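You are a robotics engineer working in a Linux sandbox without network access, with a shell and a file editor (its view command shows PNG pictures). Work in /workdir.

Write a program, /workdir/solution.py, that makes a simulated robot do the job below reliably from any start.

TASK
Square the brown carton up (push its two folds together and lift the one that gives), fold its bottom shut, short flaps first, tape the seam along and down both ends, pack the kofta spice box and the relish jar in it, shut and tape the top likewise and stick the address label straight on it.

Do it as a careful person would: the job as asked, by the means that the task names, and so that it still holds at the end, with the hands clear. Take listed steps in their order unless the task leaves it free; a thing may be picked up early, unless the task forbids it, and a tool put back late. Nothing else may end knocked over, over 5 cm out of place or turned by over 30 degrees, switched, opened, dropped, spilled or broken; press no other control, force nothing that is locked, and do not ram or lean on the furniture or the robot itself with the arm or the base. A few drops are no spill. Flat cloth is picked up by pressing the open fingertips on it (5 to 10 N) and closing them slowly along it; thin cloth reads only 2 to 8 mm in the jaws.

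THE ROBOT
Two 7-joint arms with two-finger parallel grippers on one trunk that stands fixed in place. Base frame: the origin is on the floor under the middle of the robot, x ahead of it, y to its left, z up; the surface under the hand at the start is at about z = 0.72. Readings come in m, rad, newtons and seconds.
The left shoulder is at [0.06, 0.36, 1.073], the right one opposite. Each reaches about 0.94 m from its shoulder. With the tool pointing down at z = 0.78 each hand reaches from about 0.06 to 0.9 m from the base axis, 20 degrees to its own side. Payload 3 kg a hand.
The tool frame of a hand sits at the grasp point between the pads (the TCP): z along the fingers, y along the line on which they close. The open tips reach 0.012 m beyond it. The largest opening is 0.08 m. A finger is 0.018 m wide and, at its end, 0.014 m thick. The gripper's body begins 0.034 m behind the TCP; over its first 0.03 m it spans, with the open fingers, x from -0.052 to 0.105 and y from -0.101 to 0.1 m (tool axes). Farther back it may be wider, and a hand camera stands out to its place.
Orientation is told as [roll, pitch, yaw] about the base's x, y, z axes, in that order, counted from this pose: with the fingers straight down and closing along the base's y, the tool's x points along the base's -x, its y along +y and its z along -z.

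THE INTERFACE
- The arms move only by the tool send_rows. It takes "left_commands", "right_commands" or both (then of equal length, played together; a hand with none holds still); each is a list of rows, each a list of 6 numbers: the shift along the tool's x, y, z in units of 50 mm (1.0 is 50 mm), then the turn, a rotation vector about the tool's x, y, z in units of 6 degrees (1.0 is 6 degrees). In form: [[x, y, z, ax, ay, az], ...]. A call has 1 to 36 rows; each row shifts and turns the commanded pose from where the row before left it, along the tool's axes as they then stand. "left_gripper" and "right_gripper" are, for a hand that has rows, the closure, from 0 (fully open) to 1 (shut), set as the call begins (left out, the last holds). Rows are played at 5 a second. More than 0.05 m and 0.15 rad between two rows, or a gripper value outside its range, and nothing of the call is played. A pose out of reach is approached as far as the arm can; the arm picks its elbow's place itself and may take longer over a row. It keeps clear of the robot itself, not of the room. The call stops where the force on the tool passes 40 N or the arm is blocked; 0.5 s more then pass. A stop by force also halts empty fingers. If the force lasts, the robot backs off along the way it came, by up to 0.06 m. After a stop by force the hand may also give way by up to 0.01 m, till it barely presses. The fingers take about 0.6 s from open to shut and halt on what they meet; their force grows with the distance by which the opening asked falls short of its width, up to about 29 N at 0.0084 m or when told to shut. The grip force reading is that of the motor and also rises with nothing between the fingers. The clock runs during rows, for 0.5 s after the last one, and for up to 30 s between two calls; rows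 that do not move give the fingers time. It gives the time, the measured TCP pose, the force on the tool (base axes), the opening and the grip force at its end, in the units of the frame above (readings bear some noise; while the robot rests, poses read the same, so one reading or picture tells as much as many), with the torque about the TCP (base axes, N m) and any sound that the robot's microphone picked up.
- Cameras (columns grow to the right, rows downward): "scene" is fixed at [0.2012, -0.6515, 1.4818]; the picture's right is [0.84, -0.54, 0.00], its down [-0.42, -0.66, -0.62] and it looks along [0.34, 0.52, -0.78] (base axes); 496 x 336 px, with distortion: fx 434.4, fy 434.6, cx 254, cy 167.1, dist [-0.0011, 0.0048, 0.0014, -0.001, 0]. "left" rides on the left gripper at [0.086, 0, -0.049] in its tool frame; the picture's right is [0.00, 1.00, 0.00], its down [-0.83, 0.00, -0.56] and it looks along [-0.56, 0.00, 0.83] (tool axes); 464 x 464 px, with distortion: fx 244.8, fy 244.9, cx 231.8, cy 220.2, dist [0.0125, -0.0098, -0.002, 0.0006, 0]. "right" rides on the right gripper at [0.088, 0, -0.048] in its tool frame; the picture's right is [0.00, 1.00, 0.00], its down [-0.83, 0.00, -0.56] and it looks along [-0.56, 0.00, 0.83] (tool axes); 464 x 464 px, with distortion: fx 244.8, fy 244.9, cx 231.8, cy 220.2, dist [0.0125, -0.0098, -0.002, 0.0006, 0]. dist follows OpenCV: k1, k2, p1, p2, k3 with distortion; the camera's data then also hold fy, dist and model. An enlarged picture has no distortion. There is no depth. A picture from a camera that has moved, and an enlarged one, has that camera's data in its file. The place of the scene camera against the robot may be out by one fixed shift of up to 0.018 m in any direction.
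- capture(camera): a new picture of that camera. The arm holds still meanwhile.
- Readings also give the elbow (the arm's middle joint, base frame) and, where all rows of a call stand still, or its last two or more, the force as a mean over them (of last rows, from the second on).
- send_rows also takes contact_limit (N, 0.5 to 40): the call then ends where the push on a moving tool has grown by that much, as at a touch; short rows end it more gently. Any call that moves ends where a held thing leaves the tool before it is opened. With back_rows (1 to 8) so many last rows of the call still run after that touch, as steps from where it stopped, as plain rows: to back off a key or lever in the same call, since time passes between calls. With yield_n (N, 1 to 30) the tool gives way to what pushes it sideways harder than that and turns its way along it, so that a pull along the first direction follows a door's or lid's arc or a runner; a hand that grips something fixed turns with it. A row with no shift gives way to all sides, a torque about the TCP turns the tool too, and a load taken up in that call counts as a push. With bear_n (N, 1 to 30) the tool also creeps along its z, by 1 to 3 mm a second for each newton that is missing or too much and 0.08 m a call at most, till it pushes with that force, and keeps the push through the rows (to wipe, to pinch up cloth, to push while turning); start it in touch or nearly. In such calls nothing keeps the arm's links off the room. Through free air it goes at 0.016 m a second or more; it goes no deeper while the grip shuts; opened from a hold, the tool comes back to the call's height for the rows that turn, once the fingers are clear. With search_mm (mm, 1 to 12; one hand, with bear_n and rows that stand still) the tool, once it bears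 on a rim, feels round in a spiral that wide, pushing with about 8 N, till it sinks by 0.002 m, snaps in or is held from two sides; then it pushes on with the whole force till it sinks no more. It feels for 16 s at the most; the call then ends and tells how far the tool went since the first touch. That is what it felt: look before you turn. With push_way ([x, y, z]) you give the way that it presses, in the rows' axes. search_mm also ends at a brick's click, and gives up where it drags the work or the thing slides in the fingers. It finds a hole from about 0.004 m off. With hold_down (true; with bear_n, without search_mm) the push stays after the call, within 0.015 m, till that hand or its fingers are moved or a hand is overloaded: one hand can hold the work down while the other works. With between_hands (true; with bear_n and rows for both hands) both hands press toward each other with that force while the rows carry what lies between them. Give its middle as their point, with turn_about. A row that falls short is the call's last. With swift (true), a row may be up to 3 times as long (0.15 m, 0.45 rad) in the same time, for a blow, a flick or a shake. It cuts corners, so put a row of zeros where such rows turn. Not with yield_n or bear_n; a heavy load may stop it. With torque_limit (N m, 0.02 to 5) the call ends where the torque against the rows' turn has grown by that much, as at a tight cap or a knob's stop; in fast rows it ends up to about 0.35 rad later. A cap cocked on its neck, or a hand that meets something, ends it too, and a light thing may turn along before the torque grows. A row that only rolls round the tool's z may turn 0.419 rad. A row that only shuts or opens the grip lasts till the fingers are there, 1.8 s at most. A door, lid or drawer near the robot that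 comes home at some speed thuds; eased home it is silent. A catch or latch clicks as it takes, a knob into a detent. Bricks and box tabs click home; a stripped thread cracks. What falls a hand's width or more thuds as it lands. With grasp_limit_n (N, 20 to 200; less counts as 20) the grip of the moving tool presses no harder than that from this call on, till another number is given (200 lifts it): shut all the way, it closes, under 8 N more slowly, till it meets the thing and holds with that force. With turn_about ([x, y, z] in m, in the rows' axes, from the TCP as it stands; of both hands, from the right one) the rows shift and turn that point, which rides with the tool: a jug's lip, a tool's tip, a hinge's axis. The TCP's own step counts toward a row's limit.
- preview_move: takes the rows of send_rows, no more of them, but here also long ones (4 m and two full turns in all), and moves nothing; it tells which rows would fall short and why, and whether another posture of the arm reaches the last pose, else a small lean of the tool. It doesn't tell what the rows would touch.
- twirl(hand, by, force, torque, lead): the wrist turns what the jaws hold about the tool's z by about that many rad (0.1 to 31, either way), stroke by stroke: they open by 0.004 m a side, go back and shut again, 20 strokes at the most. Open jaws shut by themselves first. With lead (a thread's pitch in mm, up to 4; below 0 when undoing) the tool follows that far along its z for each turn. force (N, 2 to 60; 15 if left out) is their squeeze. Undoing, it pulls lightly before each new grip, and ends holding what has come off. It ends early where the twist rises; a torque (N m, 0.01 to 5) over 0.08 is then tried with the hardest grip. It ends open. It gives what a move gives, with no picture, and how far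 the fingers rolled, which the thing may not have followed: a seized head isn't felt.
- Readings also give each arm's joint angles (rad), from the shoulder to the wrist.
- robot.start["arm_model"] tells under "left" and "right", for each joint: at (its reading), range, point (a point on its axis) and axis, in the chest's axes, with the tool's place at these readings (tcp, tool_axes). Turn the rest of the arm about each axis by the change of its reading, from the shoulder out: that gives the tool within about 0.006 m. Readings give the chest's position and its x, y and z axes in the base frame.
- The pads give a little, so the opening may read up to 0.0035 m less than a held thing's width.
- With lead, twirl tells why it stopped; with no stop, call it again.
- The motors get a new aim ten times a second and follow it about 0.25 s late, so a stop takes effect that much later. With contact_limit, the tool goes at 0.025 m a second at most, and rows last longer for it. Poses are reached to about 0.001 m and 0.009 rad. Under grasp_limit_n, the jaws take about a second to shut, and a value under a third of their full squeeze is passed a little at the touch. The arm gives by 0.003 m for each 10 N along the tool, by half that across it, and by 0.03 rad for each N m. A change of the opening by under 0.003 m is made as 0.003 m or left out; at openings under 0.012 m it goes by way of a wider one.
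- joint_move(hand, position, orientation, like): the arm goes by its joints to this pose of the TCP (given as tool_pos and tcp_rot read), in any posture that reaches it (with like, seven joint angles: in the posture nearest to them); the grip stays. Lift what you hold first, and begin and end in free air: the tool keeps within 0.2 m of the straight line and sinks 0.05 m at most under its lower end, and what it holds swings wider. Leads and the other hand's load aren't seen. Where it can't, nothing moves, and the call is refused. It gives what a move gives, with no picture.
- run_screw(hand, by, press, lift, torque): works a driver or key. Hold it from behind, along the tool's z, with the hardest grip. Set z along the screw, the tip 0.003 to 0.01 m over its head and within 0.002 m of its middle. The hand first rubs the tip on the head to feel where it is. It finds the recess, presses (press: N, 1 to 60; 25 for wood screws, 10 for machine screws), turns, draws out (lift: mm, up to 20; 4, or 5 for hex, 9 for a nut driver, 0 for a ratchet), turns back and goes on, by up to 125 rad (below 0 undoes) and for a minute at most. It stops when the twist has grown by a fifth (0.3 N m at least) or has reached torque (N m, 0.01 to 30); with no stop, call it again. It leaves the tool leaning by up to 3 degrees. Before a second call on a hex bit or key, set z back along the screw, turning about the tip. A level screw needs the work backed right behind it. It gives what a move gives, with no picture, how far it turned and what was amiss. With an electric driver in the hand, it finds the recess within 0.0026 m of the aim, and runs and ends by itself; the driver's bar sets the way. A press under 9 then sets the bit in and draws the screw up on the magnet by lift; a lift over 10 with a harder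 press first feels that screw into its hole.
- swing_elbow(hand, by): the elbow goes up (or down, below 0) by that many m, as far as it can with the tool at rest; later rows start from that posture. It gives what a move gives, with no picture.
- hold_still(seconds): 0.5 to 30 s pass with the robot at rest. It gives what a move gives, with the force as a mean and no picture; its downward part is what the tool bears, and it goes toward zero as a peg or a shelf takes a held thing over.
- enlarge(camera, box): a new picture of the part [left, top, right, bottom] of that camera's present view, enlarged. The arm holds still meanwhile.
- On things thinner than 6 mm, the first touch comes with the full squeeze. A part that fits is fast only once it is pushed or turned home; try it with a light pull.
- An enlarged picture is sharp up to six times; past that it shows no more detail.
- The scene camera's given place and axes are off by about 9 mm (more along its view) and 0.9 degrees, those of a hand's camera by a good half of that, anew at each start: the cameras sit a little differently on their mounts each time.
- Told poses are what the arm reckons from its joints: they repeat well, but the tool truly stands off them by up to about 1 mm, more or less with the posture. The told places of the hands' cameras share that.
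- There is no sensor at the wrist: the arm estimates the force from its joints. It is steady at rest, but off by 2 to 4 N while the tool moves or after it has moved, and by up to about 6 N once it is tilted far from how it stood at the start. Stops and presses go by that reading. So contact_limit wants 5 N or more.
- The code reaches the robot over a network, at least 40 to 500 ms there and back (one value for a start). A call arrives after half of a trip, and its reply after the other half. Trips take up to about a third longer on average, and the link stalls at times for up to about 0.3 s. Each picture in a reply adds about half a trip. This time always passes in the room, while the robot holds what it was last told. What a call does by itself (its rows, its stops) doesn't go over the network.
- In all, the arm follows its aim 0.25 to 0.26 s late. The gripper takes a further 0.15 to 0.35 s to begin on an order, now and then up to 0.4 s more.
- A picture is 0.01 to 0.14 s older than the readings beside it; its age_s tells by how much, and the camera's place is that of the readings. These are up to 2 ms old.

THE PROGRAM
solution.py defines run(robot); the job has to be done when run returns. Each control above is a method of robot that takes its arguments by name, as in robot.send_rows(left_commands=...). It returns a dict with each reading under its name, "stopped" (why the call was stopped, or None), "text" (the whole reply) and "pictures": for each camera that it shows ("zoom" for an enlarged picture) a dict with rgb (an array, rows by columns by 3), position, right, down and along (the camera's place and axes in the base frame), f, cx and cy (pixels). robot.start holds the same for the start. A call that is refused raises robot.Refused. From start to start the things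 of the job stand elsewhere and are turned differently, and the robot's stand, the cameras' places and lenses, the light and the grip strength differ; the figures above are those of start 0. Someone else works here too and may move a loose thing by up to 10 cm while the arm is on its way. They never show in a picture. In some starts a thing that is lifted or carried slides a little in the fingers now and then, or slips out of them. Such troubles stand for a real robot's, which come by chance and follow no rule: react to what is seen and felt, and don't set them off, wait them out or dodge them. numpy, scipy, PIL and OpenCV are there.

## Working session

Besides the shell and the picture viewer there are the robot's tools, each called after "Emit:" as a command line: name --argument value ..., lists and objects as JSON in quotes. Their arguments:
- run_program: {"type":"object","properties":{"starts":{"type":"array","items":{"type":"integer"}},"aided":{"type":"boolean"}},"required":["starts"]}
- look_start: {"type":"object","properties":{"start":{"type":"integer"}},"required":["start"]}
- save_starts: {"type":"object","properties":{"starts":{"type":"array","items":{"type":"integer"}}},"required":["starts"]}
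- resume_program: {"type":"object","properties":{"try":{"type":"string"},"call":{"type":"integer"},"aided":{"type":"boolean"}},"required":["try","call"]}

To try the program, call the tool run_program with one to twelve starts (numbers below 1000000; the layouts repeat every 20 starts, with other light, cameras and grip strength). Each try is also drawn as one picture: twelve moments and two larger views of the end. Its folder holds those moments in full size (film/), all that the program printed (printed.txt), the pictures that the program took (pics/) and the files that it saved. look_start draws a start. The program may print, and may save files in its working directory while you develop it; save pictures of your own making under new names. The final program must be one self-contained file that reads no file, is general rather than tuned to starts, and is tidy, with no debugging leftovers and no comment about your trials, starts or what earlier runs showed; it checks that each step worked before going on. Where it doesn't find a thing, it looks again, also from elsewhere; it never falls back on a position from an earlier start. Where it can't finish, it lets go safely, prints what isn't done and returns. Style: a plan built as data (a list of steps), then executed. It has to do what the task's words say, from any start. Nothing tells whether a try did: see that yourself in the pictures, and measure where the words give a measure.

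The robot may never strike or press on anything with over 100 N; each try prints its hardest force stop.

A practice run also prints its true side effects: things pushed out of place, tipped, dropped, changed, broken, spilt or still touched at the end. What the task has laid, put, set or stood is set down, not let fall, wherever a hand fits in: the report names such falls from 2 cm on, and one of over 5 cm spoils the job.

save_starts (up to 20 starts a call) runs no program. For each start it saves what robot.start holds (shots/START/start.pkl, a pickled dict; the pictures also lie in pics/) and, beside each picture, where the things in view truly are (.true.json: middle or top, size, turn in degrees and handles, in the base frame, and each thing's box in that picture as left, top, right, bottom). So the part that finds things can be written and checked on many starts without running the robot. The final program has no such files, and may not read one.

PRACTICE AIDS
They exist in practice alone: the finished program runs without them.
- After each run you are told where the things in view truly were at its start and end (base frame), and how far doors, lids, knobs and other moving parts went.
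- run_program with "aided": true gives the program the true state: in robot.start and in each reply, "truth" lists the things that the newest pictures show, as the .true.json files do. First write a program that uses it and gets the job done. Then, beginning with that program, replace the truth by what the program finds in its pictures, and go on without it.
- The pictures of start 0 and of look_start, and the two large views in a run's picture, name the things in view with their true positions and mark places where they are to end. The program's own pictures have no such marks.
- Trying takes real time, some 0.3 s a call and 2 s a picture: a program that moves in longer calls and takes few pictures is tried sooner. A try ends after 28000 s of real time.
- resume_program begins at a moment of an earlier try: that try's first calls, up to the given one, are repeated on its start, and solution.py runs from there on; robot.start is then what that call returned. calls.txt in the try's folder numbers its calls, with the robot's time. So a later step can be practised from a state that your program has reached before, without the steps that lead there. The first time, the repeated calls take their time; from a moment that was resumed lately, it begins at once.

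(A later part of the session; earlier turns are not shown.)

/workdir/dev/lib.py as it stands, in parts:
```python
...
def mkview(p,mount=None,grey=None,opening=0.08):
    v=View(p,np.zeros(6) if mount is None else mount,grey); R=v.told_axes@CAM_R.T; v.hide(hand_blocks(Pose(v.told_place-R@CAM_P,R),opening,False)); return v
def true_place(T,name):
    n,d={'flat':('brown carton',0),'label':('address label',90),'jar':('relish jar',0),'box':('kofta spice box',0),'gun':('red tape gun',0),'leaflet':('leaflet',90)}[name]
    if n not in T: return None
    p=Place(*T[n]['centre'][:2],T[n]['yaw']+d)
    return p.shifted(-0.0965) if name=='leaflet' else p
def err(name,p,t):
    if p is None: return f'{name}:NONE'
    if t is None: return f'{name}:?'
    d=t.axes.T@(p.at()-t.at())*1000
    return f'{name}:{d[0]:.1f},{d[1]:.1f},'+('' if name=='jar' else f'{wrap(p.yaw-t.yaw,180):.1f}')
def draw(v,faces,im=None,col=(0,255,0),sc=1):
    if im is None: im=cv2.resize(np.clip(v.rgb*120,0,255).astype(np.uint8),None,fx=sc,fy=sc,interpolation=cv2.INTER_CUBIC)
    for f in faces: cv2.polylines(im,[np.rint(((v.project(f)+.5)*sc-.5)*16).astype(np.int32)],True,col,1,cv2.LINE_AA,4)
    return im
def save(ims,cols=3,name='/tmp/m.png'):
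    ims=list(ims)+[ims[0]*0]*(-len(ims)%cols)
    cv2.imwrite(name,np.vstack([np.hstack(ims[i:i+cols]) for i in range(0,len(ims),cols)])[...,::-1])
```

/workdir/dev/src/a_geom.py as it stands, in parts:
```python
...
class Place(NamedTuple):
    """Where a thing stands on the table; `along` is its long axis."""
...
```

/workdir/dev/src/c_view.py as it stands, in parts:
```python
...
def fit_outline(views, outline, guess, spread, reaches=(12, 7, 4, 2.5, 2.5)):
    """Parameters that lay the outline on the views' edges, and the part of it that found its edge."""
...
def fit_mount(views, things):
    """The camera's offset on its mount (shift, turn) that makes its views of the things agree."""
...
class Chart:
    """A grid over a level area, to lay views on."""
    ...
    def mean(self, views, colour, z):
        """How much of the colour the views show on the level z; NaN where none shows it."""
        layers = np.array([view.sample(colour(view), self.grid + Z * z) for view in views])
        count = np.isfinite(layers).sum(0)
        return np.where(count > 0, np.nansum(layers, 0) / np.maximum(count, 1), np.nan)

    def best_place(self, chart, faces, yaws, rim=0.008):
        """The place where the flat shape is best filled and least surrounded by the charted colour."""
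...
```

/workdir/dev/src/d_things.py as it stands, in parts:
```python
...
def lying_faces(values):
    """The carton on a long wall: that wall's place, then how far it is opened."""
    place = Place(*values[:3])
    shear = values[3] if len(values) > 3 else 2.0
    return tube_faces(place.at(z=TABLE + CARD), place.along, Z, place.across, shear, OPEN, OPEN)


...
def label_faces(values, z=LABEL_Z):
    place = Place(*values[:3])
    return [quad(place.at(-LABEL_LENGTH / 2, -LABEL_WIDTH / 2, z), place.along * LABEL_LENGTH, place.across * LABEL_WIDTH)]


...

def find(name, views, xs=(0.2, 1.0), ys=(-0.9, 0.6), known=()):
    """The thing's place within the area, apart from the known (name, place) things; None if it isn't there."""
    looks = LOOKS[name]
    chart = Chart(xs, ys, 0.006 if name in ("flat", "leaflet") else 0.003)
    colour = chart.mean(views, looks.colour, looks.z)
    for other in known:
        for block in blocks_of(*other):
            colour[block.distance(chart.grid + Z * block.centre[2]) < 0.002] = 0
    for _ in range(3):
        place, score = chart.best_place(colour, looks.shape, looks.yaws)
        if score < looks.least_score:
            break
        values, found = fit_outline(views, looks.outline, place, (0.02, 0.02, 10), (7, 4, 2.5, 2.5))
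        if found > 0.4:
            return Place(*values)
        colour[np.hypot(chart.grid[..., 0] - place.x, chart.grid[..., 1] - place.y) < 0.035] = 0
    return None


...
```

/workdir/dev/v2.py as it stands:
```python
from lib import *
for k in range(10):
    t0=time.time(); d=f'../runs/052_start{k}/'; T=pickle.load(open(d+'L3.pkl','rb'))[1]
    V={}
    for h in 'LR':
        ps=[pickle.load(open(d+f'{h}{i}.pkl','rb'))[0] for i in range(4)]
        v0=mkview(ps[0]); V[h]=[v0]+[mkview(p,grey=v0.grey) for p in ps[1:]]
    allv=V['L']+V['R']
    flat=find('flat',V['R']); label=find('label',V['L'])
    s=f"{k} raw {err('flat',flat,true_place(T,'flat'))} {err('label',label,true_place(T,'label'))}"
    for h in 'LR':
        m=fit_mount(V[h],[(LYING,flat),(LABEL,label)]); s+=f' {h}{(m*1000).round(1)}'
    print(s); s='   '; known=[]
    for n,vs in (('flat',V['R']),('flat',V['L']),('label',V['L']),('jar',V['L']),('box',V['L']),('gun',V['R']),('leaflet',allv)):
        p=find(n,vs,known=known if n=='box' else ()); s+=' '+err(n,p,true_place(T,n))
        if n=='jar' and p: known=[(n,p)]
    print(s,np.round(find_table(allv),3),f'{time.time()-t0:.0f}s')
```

```bash
cd /workdir/dev; for n in 34 35 37 38 42 43 44 45; do echo "#### e$n"; cat e$n.py; done; cat kin.py lay.py
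```

```text
#### e34
def run(robot):
    b=Bot(robot); b.shot('scene'); b.shot('left')
    b.gun=(V(-0.1715,-0.033,-0.002),np.diag([-1.,1,-1]))
    print(an(b),b.pose('left')[0],b.pose('right')[0])
    p,R=b.cmd['left']; fly(b,'left',(V(0.5,0.15,1.08),down(-75)))
    q=V(0.4875,-0.628,0.746); fly(b,'right',(q+Z*0.25,down(10)),[(q+Z*0.03,None)]); b.go('right',(q,None),step=0.01,pad=1)
    b.go('right',(q,None),grip=0.3,pad=3); b.go('right',(q+Z*0.3,None)); b.shot('right'); b.shot('scene')
    C,A,N=cpose(b,0); print(C,A)
    P0=V(C[0],C[1],0.82); psi0=np.degrees(np.arctan2(A[1],A[0])); P1=V(0.52,-0.18,0.72+0.078+0.002); psi1=25
    def poses(P,psi,th,over):
        A,N=AN(psi)
        return tip_on(P+N*(0.0785-over),N,rot(N,15)@lean_hand(N,45)),sqz(P,N,th,np.interp(th,[0,60,120,180],[45,15,-15,-33]),-1,over)
    l,r=poses(P0,psi0,0,-0.02)
    fly2(b,up(l,0.2,N*0.02),up(r,0.2,-N*0.02),[l],[r],gl=1,gr=0.25,pad=1); print('pre',an(b),mg(b))
    for ov in (0,0.003,0.005):
        go2(b,*poses(P0,psi0,0,ov),step=0.005,pad=2); print(ov,an(b))
    def at(th):
        t=np.radians(th); f=th/180; P=P0*(1-f)+P1*f
        P[2]=0.72+0.015+0.1135*abs(np.sin(t))+(0.1 if th<90 else 0.078)*abs(np.cos(t))
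        return poses(P,psi0*(1-f)+psi1*f,th,0.005)
    go2(b,*at(0),step=0.008,pad=1); print('up',an(b))
    for t0 in range(0,180,45):
        ws=[at(t) for t in np.linspace(t0,t0+45,10)[1:]]
        o=go2(b,[w[0] for w in ws],[w[1] for w in ws],step=0.012,turn=6); b.shot('scene'); print(t0+45,an(b),mg(b))
        if o['stopped']: return
    go2(b,*poses(P1,psi1,180,0.005),step=0.004,pad=1); print('down',an(b))
    l,r=poses(P1,psi1,180,-0.02); go2(b,l,r,step=0.006); A,N=AN(psi1)
    go2(b,up(l,0.2,N*0.03),up(r,0.2,-N*0.03)); b.shot('scene'); b.shot('left'); print('free',an(b),mg(b))
#### e35
def run(robot):
    b=Bot(robot); b.shot('scene'); b.shot('left'); b.shot('right')
    for name,tau,g in (('45',45,1),('80',80,1),('90',90,1),('90open',90,0.25)):
        C,A,N=cpose(b,0); P=V(C[0],C[1],0.85)
        def poses(dz,over): return [tip_on(P+Z*dz+o*(0.0785-over),o,lean_hand(o,tau) if tau<60 else lean_hand(o,tau)@rot(Z,180)) for o in (N,-N)]
        l,r=poses(0,-0.02)
        fly2(b,up(l,0.12,N*0.02),up(r,0.12,-N*0.02),[l],[r],gl=g,gr=g,pad=2); print(name,'pre',an(b),mg(b))
        go2(b,*poses(0,0.009),step=0.006,pad=2); print('  sq',an(b))
        go2(b,*poses(-0.015,0.009),step=0.004,pad=2); print('  dn',an(b))
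        go2(b,*poses(0.02,0.009),step=0.006,pad=2); b.shot('scene'); b.shot('left','v'+name); print('  up',an(b))
        go2(b,*poses(-0.015,0.009),step=0.006,pad=1)
        l,r=poses(0,-0.02); go2(b,[l,up(l,0.12,N*0.02)],[r,up(r,0.12,-N*0.02)]); b.shot('scene'); b.shot('left')
#### e37
def squeeze(P,psi,rho,over):
    A,N=AN(psi); u=rot(N,rho)@Z; be=np.radians(7)
    return [tip_on(P+o*(0.0785-over),o,frame(-o*np.cos(be)-u*np.sin(be),x=u),V(0.009,0)) for o in (N,-N)]
def quarter(b,P0,psi0,P1,psi1,corner):
    """corner: (along A, down) from the pivot to the edge that stays near the table"""
    go2(b,*squeeze(P0,psi0,-90,0.006),step=0.006,pad=1); print(' sq',an(b))
    def at(th):
        t=np.radians(th); f=th/90; P=P0*(1-f)+P1*f
        P[2]=0.72+0.01+corner[0]*np.sin(t)+corner[1]*np.cos(t)
        return squeeze(P,psi0*(1-f)+psi1*f,th-90,0.006)
    ws=[at(t) for t in np.linspace(0,90,16)]
    o=go2(b,[w[0] for w in ws],[w[1] for w in ws],step=0.012,turn=7); b.shot('scene'); print(' turned',an(b),mg(b))
    go2(b,*squeeze(P1,psi1,0,0.006),step=0.004,pad=1); print(' down',an(b))
    go2(b,*squeeze(P1,psi1,0,-0.015),step=0.01); b.shot('scene');print(' off',an(b),b.last['left_joint angles'],b.last['right_joint angles'])
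def run(robot):
    b=Bot(robot); b.shot('scene'); b.shot('left'); b.shot('right')
    C,A,N=cpose(b,0); psi0=np.degrees(np.arctan2(A[1],A[0])); psi=25; A1,N1=AN(psi); W=V(0.52,-0.18,0)
    P0=V(C[0],C[1],0.85)-A*0.035
    l,r=squeeze(P0,psi0,-90,-0.015)
    fly2(b,up(l,0.2,N*0.02),up(r,0.2,-N*0.02),[l],[r],gl=0.4,gr=0.4,pad=1); print('pre',an(b),mg(b))
    P1=W+A1*0.04+Z*(0.72+0.1135+0.035)
    quarter(b,P0,psi0,P1,psi,(0.1485,0.13))
    P2=P1-A1*0.038-Z*0.015
    go2(b,*squeeze(P2,psi,-90,-0.015),step=0.04,turn=8.4); print('re',mg(b))
    P3=W+A1*0.02+Z*(0.72+0.085)
    quarter(b,P2,psi,P3,psi,(0.085,0.1335))
    l,r=b.cmd['left'],b.cmd['right']
    go2(b,up(l,0.2,N1*0.03),up(r,0.2,-N1*0.03)); b.shot('scene'); print('free',an(b),mg(b))
    fly2(b,(W+N1*0.12+Z*1.03,lean_hand(N1,15)),(W-N1*0.12+Z*1.03,lean_hand(-N1,15)),gl=1,gr=1); b.shot('left','u1'); b.shot('right','u2'); print(an(b),mg(b),cpose(b,25))
#### e38
def run(robot):
    b=Bot(robot); b.shot('scene'); b.shot('left'); b.shot('right')
    C,A,N=cpose(b,25); C[2]=0.823
    def inner(th,gap=0): return [on_flap(C+o*0.0768,o,th,0.062,lean_hand(o,15),-1,gap) for o in (N,-N)]
    l,r=inner(0,0.012)
    go2(b,[up(l,0.05),l],[up(r,0.05),r],gl=1,gr=1,step=0.03)
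    for t0,t1 in ((0,-45),(-45,-70),(-70,-100)):
        ws=[inner(t) for t in np.linspace(t0,t1,6)[1:]]
        go2(b,[w[0] for w in ws],[w[1] for w in ws],step=0.01,pad=1); print(t1,an(b))
    ws=[inner(t) for t in (-80,-60,-40)]
    go2(b,[w[0] for w in ws]+[up(ws[-1][0],0.12)],[w[1] for w in ws]+[up(ws[-1][1],0.12)],step=0.025); b.shot('left','s1'); b.shot('right'); print('splayed',an(b),mg(b))
    C,A,N=cpose(b,25)
    fly(b,'right',(V(0.45,-0.5,1.08),down(90)))
    for name,h,o,z,lat,g,op in (('kofta spice box','left',N,0.753,0.03,34,0.1),('relish jar','right',-N,0.772,0.0425,37,0.0)):
        t=b.truth[name]; c=V(*t['centre']); c[2]=z
        x=rot(Z,t['yaw'])@X if h=='left' else V(0.7,0.7,0)
        x=unit(x*np.sign(x@V(0.5,0.87,0))); R=lean_hand(x,-g); off=0.005 if h=='left' else 0
        c=c+x*off
        fly(b,h,(c+Z*0.25,R),[(c+Z*0.06,R)],grip=op); b.shot(h,'p'+h); b.go(h,(c,R),step=0.015,pad=1)
        b.go(h,(c,R),grip=1,pad=3,grasp_limit_n=25); print(name,b.last[h+'_width'],b.last[h+'_finger_force'],b.force(h))
        b.go(h,(c+Z*0.2,R),step=0.03,pad=2); b.shot(h,'q'+h); print('held',b.force(h),b.truth[name],mg(b))
        R=lean_hand(o,-g); p=V(C[0],C[1],z+0.0075)+o*(lat+off)
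        fly(b,h,(p+Z*0.2-o*0.006,R),[(p+Z*0.06-o*0.006,R)],pad=1); b.shot(h,'r'+h); print('over',an(b),mg(b))
        b.go(h,[(p+Z*0.004-o*0.006,R),(p+Z*0.003,R),(p,R)],step=0.01,pad=2); print('in',an(b),mg(b))
        b.go(h,(p,R),grip=0.2 if h=='left' else 0.1,pad=2); b.go(h,(p+Z*0.22,R),step=0.03); b.shot(h,'t'+h); print('out',an(b),b.truth[name],cpose(b,25)[0])
        if h=='left': fly(b,h,(V(0.35,0.45,1.1),down(-20)))
    fly(b,'right',(V(0.45,-0.4,1.08),down(110)))
#### e42
def lab(b,tag):
    t=b.truth['address label']; print(tag,t['centre'],t['yaw'],t['tilt'],t['foot_top_z'],'F',b.force('left'),'w',b.last['left_width'],[l for l in b.last['text'].split('\n') if 'heard' in l])
def pitched(d,p): p=np.radians(p); return frame(d*np.cos(p)-Z*np.sin(p),x=np.cross(Z,d))
def run(robot):
    b=Bot(robot); b.shot('scene'); b.shot('left'); b.shot('right')
    C,A,N=cpose(b,0); print(C,A)
    t=b.truth['address label']; c=V(*t['centre']); d=rot(Z,t['yaw'])@Y
    R=pitched(d,40); tip=c-d*(0.057-0.017); p=tip-R[:,2]*0.012
    fly(b,'left',(p+Z*0.2-d*0.04,R),[(p-d*0.04,R)],grip=0.55,pad=1); b.shot('left','a0'); lab(b,'pre')
    b.go('right',[(V(0.5,-0.3,1.1),down(90)),cam_pose(V(0.6,-0.12,1.02),V(0.6,0.08,0.82),-X)]); 
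    b.go('left',(p,R),step=0.015,pad=1); b.shot('left','a1'); lab(b,'in')
    b.go('left',(p,R),grip=1,pad=4); b.shot('left','a2'); b.shot('right','a3'); lab(b,'shut')
    for k,(dd,dz) in enumerate(((0.005,0.01),(0.015,0.03),(0.03,0.06),(0.05,0.12))):
        b.go('left',(p-d*dd+Z*dz,R),step=0.008,pad=2); b.shot('right',f'b{k}'); lab(b,dz)
    b.shot('left','b4'); print(b.pose('left'),mg(b))
#### e43
def lab(b,tag):
    t=b.truth['address label']; print(tag,t['centre'],t['yaw'],t['tilt'],t['foot_top_z'],'F',b.force('left'),b.force('right'),'w',b.last['left_width'],[l for l in b.last['text'].split('\n') if 'heard' in l],b.truth['brown carton']['centre'])
def pitched(d,p): p=np.radians(p); return frame(d*np.cos(p)-Z*np.sin(p),x=np.cross(Z,d))
def run(robot):
    b=Bot(robot); b.shot('scene'); b.shot('left'); b.shot('right')
    C,A,N=cpose(b,0); C[2]=0.899; L=C+N*0.036
    def H(a,z,p): R=pitched(A,p); return L+A*a+Z*z-R[:,2]*0.012,R
    def P(a,lat,z,tilt=25): R=lean_hand(A,tilt); return tip_on(L+A*a+N*lat+Z*z,Z,R,V(0.009,0))
    fly(b,'right',P(0.1,-0.05,0.15),grip=1)
    b.go('left',[up(b.cmd['left'],0.1),H(-0.02,0.1,30)],pad=2); b.shot('left'); b.shot('right','c0'); lab(b,'over')
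    for k,(a,z,p) in enumerate(((-0.02,0.07,30),(-0.02,0.06,30),(-0.03,0.045,38),(-0.034,0.03,45),(-0.036,0.019,50))):
        b.go('left',H(a,z,p),step=0.008,turn=4,pad=2); b.shot('left',f'd{k}'); lab(b,z)
    b.go('right',[P(0.05,0,0.03),P(0.045,0,0.008)],pad=1)
    b.go('right',P(0.045,0,-0.002),step=0.004,pad=2); lab(b,'press')
    b.go('right',P(0.025,0,-0.002),step=0.008,pad=2); lab(b,'press')
    b.go('left',H(-0.036,0.019,50),grip=0.9,pad=3); b.shot('left','e0'); lab(b,'open')
    b.go('left',H(-0.05,0.025,50),step=0.004,pad=2); b.shot('left','e1'); lab(b,'back')
    b.go('left',H(-0.08,0.04,50),step=0.008,pad=2); b.shot('left','e2'); lab(b,'back')
    b.go('left',[H(-0.12,0.1,60),(L+V(-0.1,0.25,0.2),down(-75))]); 
    b.go('right',P(-0.055,0,-0.002),step=0.015,pad=1); lab(b,'wipe')
    b.go('right',[P(-0.05,0,0.05),P(0,-0.1,0.15)]); b.shot('right','e3'); lab(b,'free'); print(L,mg(b))
#### e44
def run(robot):
    b=Bot(robot); b.shot('scene'); b.shot('left'); b.shot('right')
    C,A,N=cpose(b,25)
    shift(b,V(0.414,0.169,0.775),down(-90),V(0.44,0.29,0.775),down(-90))
    shift(b,V(0.508,0.16,0.755),down(-112),V(0.47,0.11,0.755),down(-180))
    fly(b,'left',(V(0.3,0.68,1.1),down(0)))
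    for name,h,o,z,lat,g,op in (('kofta spice box','right',-N,0.753,0.03,34,0.1),('relish jar','right',N,0.772,0.0425,37,0.0)):
        t=b.truth[name]; c=V(*t['centre']); c[2]=z; box='box' in name
        x=rot(Z,t['yaw'])@X if box else V(0.8,0.6,0)
        x=unit(x*np.sign(x@X)); R=lean_hand(x,-g); off=0.005 if box else 0
        c=c+x*off
        fly(b,h,(c+Z*0.25,R),[(c+Z*0.06,R)],grip=op); b.shot(h,'p'+name[0]); b.go(h,(c,R),step=0.015,pad=1); print(mg(b))
        b.go(h,(c,R),grip=1,pad=3,grasp_limit_n=25); print(name,b.last[h+'_width'],b.last[h+'_finger_force'],b.force(h))
        b.go(h,(c+Z*0.2,R),step=0.03,pad=2); b.shot(h,'q'+name[0]); print('held',b.force(h),b.truth[name]['centre'],mg(b))
        R=lean_hand(o,-g); p=V(C[0],C[1],z+0.0075)+o*(lat+off)
        fly(b,h,(p+Z*0.2-o*0.006,R),[(p+Z*0.06-o*0.006,R)],pad=1); b.shot(h,'r'+name[0]); print('over',an(b),mg(b))
        b.go(h,[(p+Z*0.004-o*0.006,R),(p+Z*0.003,R),(p,R)],step=0.01,pad=2); print('in',an(b),mg(b))
        b.go(h,(p,R),grip=0.2 if box else 0.1,pad=2); b.go(h,(p+Z*0.22,R),step=0.03); b.shot(h,'t'+name[0]); print('out',an(b),b.truth[name]['centre'],cpose(b,25)[0])
#### e45
def run(robot):
    b=Bot(robot); b.shot('scene'); b.shot('left'); b.shot('right')
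    C,A,N=cpose(b,25); C[2]=0.818
    for o,eta in((A,180),(-A,0)):
        h=C+o*0.1115
        def E(th,tilt,over=0.0015):
            t=np.radians(th); R=lean_hand(o,tilt,eta); e=-np.sin(t)*o+np.cos(t)*Z
            return h+e*0.076+o*0.002+R[:,2]*(over-0.012),R
        fly(b,'right',up(E(0,25,-0.008),0.06),[E(0,25,-0.008)],grip=1,pad=1)
        for ths in((0,),(6,12,20),(30,40,50,60)):
            b.go('right',[E(t,np.interp(t,[0,60],[25,30])) for t in ths],step=0.005,pad=2); print(ths[-1],an(b),mg(b))
        for ths in(((65,0.062,30),(75,0.05,28),(90,0.035,25)),((105,0.028,22),(117,0.025,22))):
            b.go('right',[on_flap(h,o,t,r,lean_hand(o,k,eta)) for t,r,k in ths],step=0.008,pad=2); print(ths[-1],an(b),mg(b))
        b.go('right',up(b.cmd['right'],0.12),step=0.03); print('off',an(b))
    C,A,N=cpose(b,25); C[2]=0.822
    def S(th,gap=0):
        t=np.radians(th); return [(C+o*(0.0768-0.076*np.sin(t)+0.002+0.009+gap)+Z*(0.076*np.cos(t)),lean_hand(o,0)) for o in(N,-N)]
    l,r=S(-55,0.012)
    fly2(b,up(l,0.1),up(r,0.1),[l],[r],gl=1,gr=1,pad=1); b.shot('left'); b.shot('right')
    for ths in((-50,-45),(-38,-30),(-20,-10),(0,),(5,)):
        ws=[S(t) for t in ths]; go2(b,[w[0] for w in ws],[w[1] for w in ws],step=0.006,pad=2); print(ths[-1],an(b),mg(b))
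    ws=[S(t) for t in(-10,-25,-40)]; go2(b,[w[0] for w in ws]+[up(ws[-1][0],0.1)],[w[1] for w in ws]+[up(ws[-1][1],0.1)],step=0.02,pad=2); b.shot('left','a'); print('off',an(b))
from base import *
import pickle
_s=pickle.load(open('/workdir/shots/1/start.pkl','rb'))
class Arm:
    def __init__(s,h,start=_s):
        m=start['arm_model'][h]; s.at=V(*m['at']); s.lo,s.hi=np.array(m['range']).T
        s.P=np.array(m['point']); s.A=np.array([unit(a) for a in m['axis']]); s.t=V(*m['tcp']); s.R=np.array(m['tool_axes'])
        s.C=V(*start['chest position']); s.q0=V(*start[h+'_joint angles'])
        s.R=s.R.T if np.abs(s.R.T-rpy_to_R(start[h+'_tcp_rot'])).sum()<np.abs(s.R-rpy_to_R(start[h+'_tcp_rot'])).sum() else s.R
    def fk(s,q):
        R=np.eye(3); t=s.C.copy(); pts=[]; ax=[]
        Rs=Rot.from_rotvec(s.A*(q-s.at)[:,None]).as_matrix()
        for i in range(7):
            pts.append(R@s.P[i]+t); ax.append(R@s.A[i])
            t=t+R@(s.P[i]-Rs[i]@s.P[i]); R=R@Rs[i]
        return R@s.t+t,R@s.R,np.array(pts),np.array(ax)
    def ik(s,q,p,R,n=30,null=0.05):
        q=q.copy()
        for it in range(n):
            pc,Rc,pts,ax=s.fk(q)
            e=np.r_[p-pc,0.3*Rot.from_matrix(R@Rc.T).as_rotvec()]
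            J=np.vstack([np.cross(ax,pc-pts).T,0.3*ax.T])
            m=np.minimum(q-s.lo,s.hi-q); w=np.clip(m/0.3,0.02,1)
            Jw=J*w; dq=w*(Jw.T@np.linalg.solve(Jw@Jw.T+1e-4*np.eye(6),e))
            if it<n-6:
                g=1/np.maximum(q-s.lo,0.05)**2-1/np.maximum(s.hi-q,0.05)**2
                v=np.linalg.svd(J)[2][-1]; dq+=v*np.clip(null*(v@g),-0.02,0.02)
            dq*=min(1,0.2/max(np.abs(dq).max(),1e-9))
            q=np.clip(q+dq,s.lo,s.hi)
        pc,Rc,pts,ax=s.fk(q)
        return q,np.linalg.norm(p-pc),np.degrees(np.linalg.norm(Rot.from_matrix(R@Rc.T).as_rotvec()))
    def follow(s,q,way,step=0.04,turn=8,show=False,n=10):
        p,R=s.fk(q)[:2]; worst=(9,None); err=0
        for k,(p1,R1) in enumerate(way):
            rv=Rot.from_matrix(R.T@R1).as_rotvec(); m=max(1,int(np.ceil(max(np.linalg.norm(p1-p)/step,np.degrees(np.linalg.norm(rv))/turn))))
            for i in range(1,m+1):
                q,e1,e2=s.ik(q,p+(p1-p)*i/m,R@Rot.from_rotvec(rv*i/m).as_matrix(),n)
                mg=np.minimum(q-s.lo,s.hi-q); err=max(err,e1+e2*0.002)
                if mg.min()<worst[0]: worst=(round(mg.min(),2),int(mg.argmin())+1,k)
            p,R=p1,R1
            if show: pts=s.fk(q)[2]; print(k,q.round(2),'err',round(e1,4),round(e2,1),'elbow',pts[3].round(2),'wrist',pts[4].round(2))
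        return q,worst,round(err,4)
if __name__=='__main__':
    L,Rr=Arm('left'),Arm('right')
    print(L.fk(V(-0.583, 1.08, 1.372, 1.625, -0.024, 1.218, -0.62))[:3]); print(Rr.fk(V(-0.372, 0.49, 0.105, 1.552, 0.552, 1.946, -1.534))[:3])
    c=V(0.554,-0.316,0.7985); a=-Y; Rc=np.column_stack([a,np.cross(Z,a),Z]); dn=(-0.012,0.04); U=(-1,1); al=43
    for arm,sd in ((L,-1),(Rr,1)):
        print(arm.follow(arm.q0,[squeeze_pose(c+Z*z,Rc,sd,dn,U,al,-0.02) for z in (0.12,0.1,0.05,0)]+[squeeze_pose(V(0.55,-0.2,0.89),rot(a,-t)@Rc,sd,dn,U,al,0) for t in (0,30,60,90)],show=True))
from kin import *
import json,glob
LAY=[]
for k in range(20):
    T={}
    for f in glob.glob(f'/workdir/shots/{k}/pics/*.true.json'):
        for x in json.load(open(f))['things']: T[x['name']]=x
    g=T['brown carton']; c=V(*g['centre']); c[2]=0.72; a=rot(Z,g['yaw'])@X
    LAY.append((c,a,T))
if __name__=='__main__':
    for k,(c,a,T) in enumerate(LAY):
        d=np.cross(Z,a); s=f"{k:2d} c={c[:2]} yaw={T['brown carton']['yaw']:.0f}"
        for n in ('relish jar','kofta spice box','label feeder','red tape gun','leaflet'):
            if n in T: p=V(*T[n]['centre'])-c; s+=f" | {n[:5]} {p@a*1000:.0f},{p@d*1000:.0f} {(T[n]['yaw']-T['brown carton']['yaw']+180)%360-180:.0f}"
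        print(s)
```

View /workdir/start0/pics/000_scene.png

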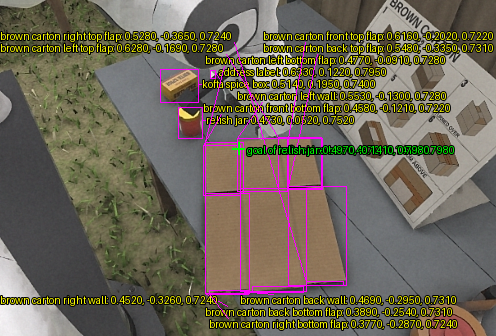

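```bash
cd /workdir/dev; python lay.py; cat > v3.py <<'E'
from lib import *
k=int(sys.argv[1]); d=f'../runs/052_start{k}/'; T=pickle.load(open(d+'L3.pkl','rb'))[1]
V={}
for h in 'LR':
    ps=[pickle.load(open(d+f'{h}{i}.pkl','rb'))[0] for i in range(4)]
    v0=mkview(ps[0]); V[h]=[v0]+[mkview(p,grey=v0.grey) for p in ps[1:]]
for name,h in (('flat','R'),('label','L')):
    looks=LOOKS[name]; chart=Chart((0.2,1),(-0.9,0.6),0.006 if name=='flat' else 0.003)
    colour=chart.mean(V[h],looks.colour,looks.z)
    place,score=chart.best_place(colour,looks.shape,looks.yaws); print(name,place,score,true_place(T,name))
    values,found=fit_outline(V[h],looks.outline,place,(0.02,0.02,10),(7,4,2.5,2.5)); print(values,found)
ims=[]
for h in 'LR':
    for v in V[h]:
        im=draw(v,lying_faces(true_place(T,'flat'))+label_faces(true_place(T,'label'))); ims.append(im)
save(ims,4)
E
python v3.py 0
```

```text
 0 c=[ 0.537 -0.161] yaw=-117 | relis -161,-154 -88 | kofta -307,-182 -53
 1 c=[ 0.55  -0.175] yaw=-90 | relis -344,-136 142 | kofta -335,-42 158 | label -255,121 0 | leafl 75,349 0
 2 c=[ 0.513 -0.157] yaw=-107 | relis -183,-110 74 | kofta -299,-193 -30 | label -274,43 -5 | leafl -57,327 16
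 3 c=[ 0.559 -0.137] yaw=-120 | relis -152,-197 -67 | kofta -90,-315 34 | label -262,-80 30 | red t 410,127 130
 4 c=[ 0.493 -0.256] yaw=-70 | relis -210,87 57 | kofta -325,125 98 | label -189,266 5 | red t 337,-96 83
 5 c=[ 0.518 -0.052] yaw=-110 | relis -201,-53 161 | kofta -299,-108 -36 | label -230,112 15 | leafl -109,360 21
 6 c=[ 0.6   -0.125] yaw=-90 | relis -152,-104 -175 | kofta -317,-125 93 | label -255,121 0
 7 c=[ 0.489 -0.215] yaw=-86 | relis -200,-75 -148 | kofta -300,-63 146 | label -181,137 -6
 8 c=[ 0.51  -0.131] yaw=-108 | relis -412,-113 36 | kofta -245,-207 41 | label -244,-17 25 | red t 354,98 116 | leafl -93,296 20
 9 c=[ 0.569 -0.215] yaw=-96 | relis -381,2 26 | kofta -214,9 -3 | label -279,151 17
10 c=[ 0.6   -0.225] yaw=-90 | relis -296,-3 176 | kofta -262,-84 32 | label -255,121 0
11 c=[ 0.405 -0.066] yaw=-103 | relis -211,-8 -168 | kofta -344,-164 -144 | leafl 88,386 9
12 c=[ 0.551 -0.242] yaw=-95 | relis -160,176 73 | kofta -289,-53 76 | label -293,187 27
13 c=[ 0.494 -0.071] yaw=-65 | relis -224,-29 -48 | kofta -325,120 -98 | label -158,203 -4 | red t 418,-142 78 | leafl 273,260 -23
14 c=[ 0.612 -0.225] yaw=-87 | relis -158,-154 -131 | kofta -359,-99 7 | leafl 205,247 -2
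15 c=[ 0.576 -0.168] yaw=-93 | relis -138,-113 81 | kofta -227,18 68 | label -203,198 -1 | red t 510,107 121 | leafl 84,390 6
16 c=[ 0.588 -0.107] yaw=-78 | relis -217,52 15 | kofta -387,84 9 | label -188,288 -6 | red t 398,33 112
17 c=[ 0.514 -0.128] yaw=-87 | relis -179,-112 29 | kofta -322,103 23 | label -188,116 -1 | red t 370,-42 97 | leafl 71,283 -1
18 c=[ 0.717 -0.161] yaw=-90 | relis -158,-196 11 | kofta -275,-231 -143 | label -286,-34 20
19 c=[ 0.569 -0.23 ] yaw=-103 | relis -187,-179 -46 | kofta -344,-185 75 | label -340,23 20
flat Place(x=np.float64(0.5300000000000002), y=np.float64(-0.16799999999999937), yaw=-116) 0.81961197 Place(x=0.537, y=-0.161, yaw=-117.0)
[   0.5245   -0.1623 -117.3186] 0.38212634822804314
label Place(x=np.float64(0.6320000000000003), y=np.float64(0.12000000000000088), yaw=-24) 0.7329451 Place(x=0.633, y=0.122, yaw=-28.0)
[  0.6346   0.119  -28.2958] 0.41232227488151657
```

View /tmp/m.png

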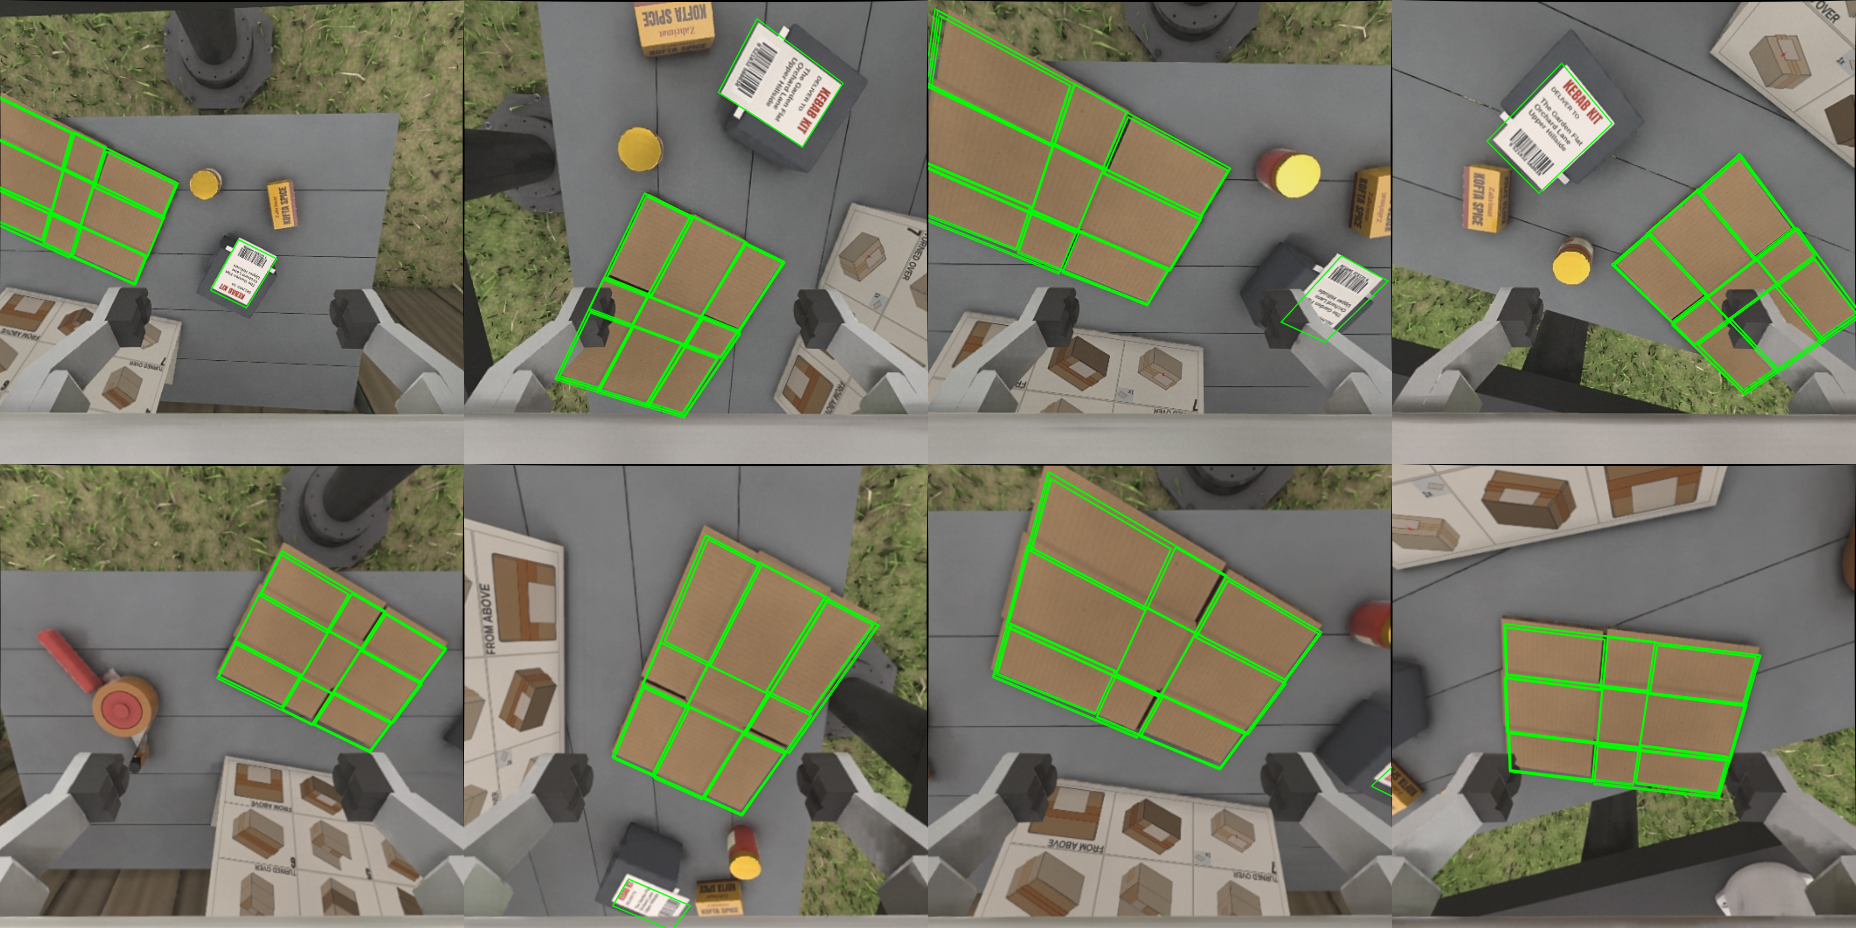

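```bash
cd /workdir/dev; python - <<'E'
s=open('src/d_things.py').read()
s=s.replace('''def find(name, views, xs=(0.2, 1.0), ys=(-0.9, 0.6), known=()):''','''def find(name, views, xs=(0.2, 1.0), ys=(-0.9, 0.6), known=(), roughly=False):''')
s=s.replace('''            break
        values, found''','''            break
        if roughly:
            return place
        values, found''')
open('src/d_things.py','w').write(s)
s=open('v2.py').read()
s=s.replace("flat=find('flat',V['R']); label=find('label',V['L'])","flat=find('flat',V['R'],roughly=True); label=find('label',V['L'],roughly=True)")
open('v2.py','w').write(s)
E
time python v2.py
```

```text
0 raw flat:9.4,-3.1,1.0 label:0.1,-2.2,4.0 L[-4.6  3.4 -7.2  1.9  7.3 -9.2] R[ 1.8  9.4  6.  -5.2 -0.4  3.3]
    flat:-0.4,-0.2,-0.2 flat:-0.8,-0.4,-0.3 label:-0.7,0.3,0.4 jar:0.6,-1.1, box:-0.4,-1.1,0.4 gun:1.0,3.4,-0.3 leaflet:NONE [0.354 0.398 0.   ] 7s
1 raw flat:5.0,-2.0,2.0 label:2.0,-2.0,0.0 L[-5.9  2.9 -1.6  1.9  5.  -8.4] R[1.6 3.8 1.2 1.4 7.8 1.5]
    flat:0.1,0.4,-0.1 flat:0.3,-0.6,-0.1 label:-0.8,-1.0,0.0 jar:-0.6,0.3, box:-1.4,-0.3,-0.1 gun:-0.2,1.4,-0.3 leaflet:NONE [0.354 0.394 0.   ] 7s
2 raw flat:5.1,0.5,-1.0 label:-0.9,-0.4,-2.0 L[ -1.   -1.    0.9 -12.9   5.9   0.3] R[ 1.9  1.7 -2.4  4.5 -4.5 10.8]
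    flat:-0.1,-0.2,0.3 flat:-0.4,-0.9,0.3 label:-0.5,0.2,0.2 jar:-0.8,0.3, box:0.4,-1.1,1.3 gun:-0.7,3.0,1.1 leaflet:0.1,-0.9,0.2 [0.302 0.398 0.   ] 7s
3 raw flat:-2.6,6.6,0.0 label:1.0,-1.0,0.0 L[-0.9  3.3  0.6  4.2 -3.1  2.7] R[ 6.1  0.3  4.3  2.3 11.5 -4.4]
    flat:1.1,1.8,-0.3 flat:-0.6,1.9,-0.5 label:1.2,-1.6,-0.0 jar:-1.4,1.3, box:NONE gun:0.8,-0.3,0.1 leaflet:1.4,-2.8,-0.0 [0.306 0.446 0.   ] 7s
4 raw flat:4.3,5.9,-2.0 label:4.1,-3.0,-1.0 L[-1.5  1.1  8.3  8.4  2.3 -5.3] R[ 2.1  0.6 -3.7 -2.7  1.5 15.8]
    flat:0.6,-0.7,-0.8 flat:3.3,1.5,0.0 label:0.2,-0.4,0.2 jar:1.2,-2.2, box:-1.3,-1.9,0.2 gun:-2.8,0.2,-0.6 leaflet:NONE [0.302 0.346 0.   ] 7s
5 raw flat:7.5,2.7,-2.0 label:-2.8,-2.3,-1.0 L[ 0.1  0.6 -6.  -1.6 -3.9  4.1] R[ 1.9  0.2  3.2 -8.3  8.1  9.6]
    flat:1.1,0.1,0.0 flat:0.1,1.1,-0.1 label:-0.1,-1.7,0.3 jar:0.2,-1.2, box:NONE gun:-1.5,0.6,0.5 leaflet:NONE [0.354 0.498 0.   ] 7s
6 raw flat:7.0,8.0,-2.0 label:-9.0,5.0,0.0 L[ -1.8   0.7   3.1 -15.6   2.8   4.1] R[ 8.9 -0.1 -1.5  0.1  0.7 -9.3]
    flat:-0.4,-0.5,-0.1 flat:-1.6,0.1,-0.2 label:-0.4,0.3,0.1 jar:0.2,-0.0, box:0.2,0.7,0.2 gun:-0.3,2.7,0.8 leaflet:? [0.402 0.446 0.   ] 7s
7 raw flat:1.3,4.9,-2.0 label:0.0,0.0,2.0 L[-1.4  0.4  0.2  6.8  2.2 -6.8] R[ 3.1  3.   4.8  4.2  0.8 -8.3]
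    flat:-0.9,0.2,-0.1 flat:-0.3,-0.3,0.5 label:-0.6,-0.0,0.7 jar:0.2,1.0, box:-0.9,0.6,-0.0 gun:-0.2,2.6,0.2 leaflet:1.3,-7.4,-0.1 [0.302 0.346 0.   ] 7s
8 raw flat:7.9,-1.6,0.0 label:-1.5,-3.8,-1.0 L[-0.  -0.8 -5.4  3.4  9.6 -3.1] R[ 5.7  3.9  2.6 -9.7  2.4  3.3]
    flat:-0.4,1.5,-0.3 flat:-0.8,0.7,-0.1 label:0.2,0.4,-0.2 jar:-1.0,1.2, box:-0.1,-0.0,0.1 gun:1.8,1.3,0.3 leaflet:2.6,1.5,-0.2 [0.302 0.446 0.   ] 6s
9 raw flat:1.3,-2.9,0.0 label:6.3,0.8,1.0 L[-0.5 -0.4  6.8 -0.7 -9.6  5.6] R[-2.8  3.3 -0.2  0.5 -3.3 -7. ]
    flat:-1.1,2.5,-0.6 flat:-1.9,1.0,-0.7 label:0.7,-0.2,-0.5 jar:0.2,1.3, box:NONE gun:0.9,1.4,1.0 leaflet:NONE [0.406 0.394 0.   ] 6s
real	1m9.065s
user	1m27.330s
sys	0m0.675s
```

```bash
cd /workdir/dev; cat > v3.py <<'E'
from lib import *
import os
def load(k):
    d=f'../runs/052_start{k}/'; T=pickle.load(open(d+'L3.pkl','rb'))[1]
    V={}
    for h in 'LR':
        ps=[pickle.load(open(d+f'{h}{i}.pkl','rb'))[0] for i in range(4)]
        v0=mkview(ps[0]); V[h]=[v0]+[mkview(p,grey=v0.grey) for p in ps[1:]]
    f=f'/tmp/mount{k}.pkl'
    if not os.path.exists(f):
        flat=find('flat',V['R'],roughly=True); label=find('label',V['L'],roughly=True)
        pickle.dump({h:fit_mount(V[h],[(LYING,flat),(LABEL,label)]) for h in 'LR'},open(f,'wb'))
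    M=pickle.load(open(f,'rb'))
    for h in 'LR':
        for v in V[h]: v.mount=M[h]
    return V,T
if __name__=='__main__':
  ims=[]
  for k in range(10):
    V,T=load(k)
    for name,vs in (('box',V['L']),('leaflet',V['L']+V['R'])):
        looks=LOOKS[name]; chart=Chart((0.2,1),(-0.9,0.6),0.006 if name=='leaflet' else 0.003)
        colour=chart.mean(vs,looks.colour,looks.z)
        place,score=chart.best_place(colour,looks.shape,looks.yaws); t=true_place(T,name)
        values,found=fit_outline(vs,looks.outline,place,(0.02,0.02,10),(7,4,2.5,2.5)); print(k,err(name,place,t),round(score,2),err(name,Place(*values),t),round(found,2))
        if name=='leaflet': ims.append(cv2.resize(np.repeat(np.nan_to_num(colour*255,nan=60)[...,None],3,2).astype(np.uint8),None,fx=1.5,fy=1.5))
  save(ims,5)
E
python v3.py
```

```text
0 box:0.1,6.1,0.0 0.47 box:-0.4,-1.1,0.4 0.74
0 leaflet:165.4,80.6,11.0 0.49 leaflet:172.4,76.9,8.5 0.1
1 box:-5.6,3.1,2.0 0.53 box:-1.4,-0.3,-0.1 0.7
1 leaflet:135.5,-8.0,0.0 0.57 leaflet:138.8,-11.1,-0.2 0.12
2 box:-1.0,7.7,-3.0 0.62 box:0.4,-1.1,1.3 0.58
2 leaflet:0.5,-1.7,1.0 0.51 leaflet:0.1,-0.9,0.2 0.7
3 box:9.3,132.7,-44.0 0.45 box:13.3,127.8,-35.1 0.07
3 leaflet:-0.5,-4.0,0.0 0.49 leaflet:1.4,-2.8,-0.0 0.58
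4 box:-1.3,1.8,-8.0 0.6 box:-1.3,-1.9,0.2 0.78
4 leaflet:232.7,-95.0,3.0 0.54 leaflet:227.0,-96.1,-0.2 0.09
5 box:37.4,96.6,16.0 0.47 box:28.7,95.8,25.4 0.14
5 leaflet:141.6,6.2,-1.0 0.58 leaflet:152.0,-0.4,-0.8 0.19
6 box:1.3,5.9,-3.0 0.58 box:0.2,0.7,0.2 0.72
6 leaflet:? 0.61 leaflet:? 0.59
7 box:0.4,1.4,-10.0 0.57 box:-0.9,0.6,-0.0 0.88
7 leaflet:0.9,-9.7,-1.0 0.48 leaflet:1.3,-7.4,-0.1 0.44
8 box:3.3,5.1,-3.0 0.71 box:-0.1,-0.0,0.1 0.83
8 leaflet:-1.4,5.4,-2.0 0.46 leaflet:2.6,1.5,-0.2 0.57
9 box:-0.3,2.0,9.0 0.43 box:-0.8,0.7,0.4 0.85
9 leaflet:113.0,-14.6,9.0 0.54 leaflet:121.9,-16.5,12.6 0.09
```

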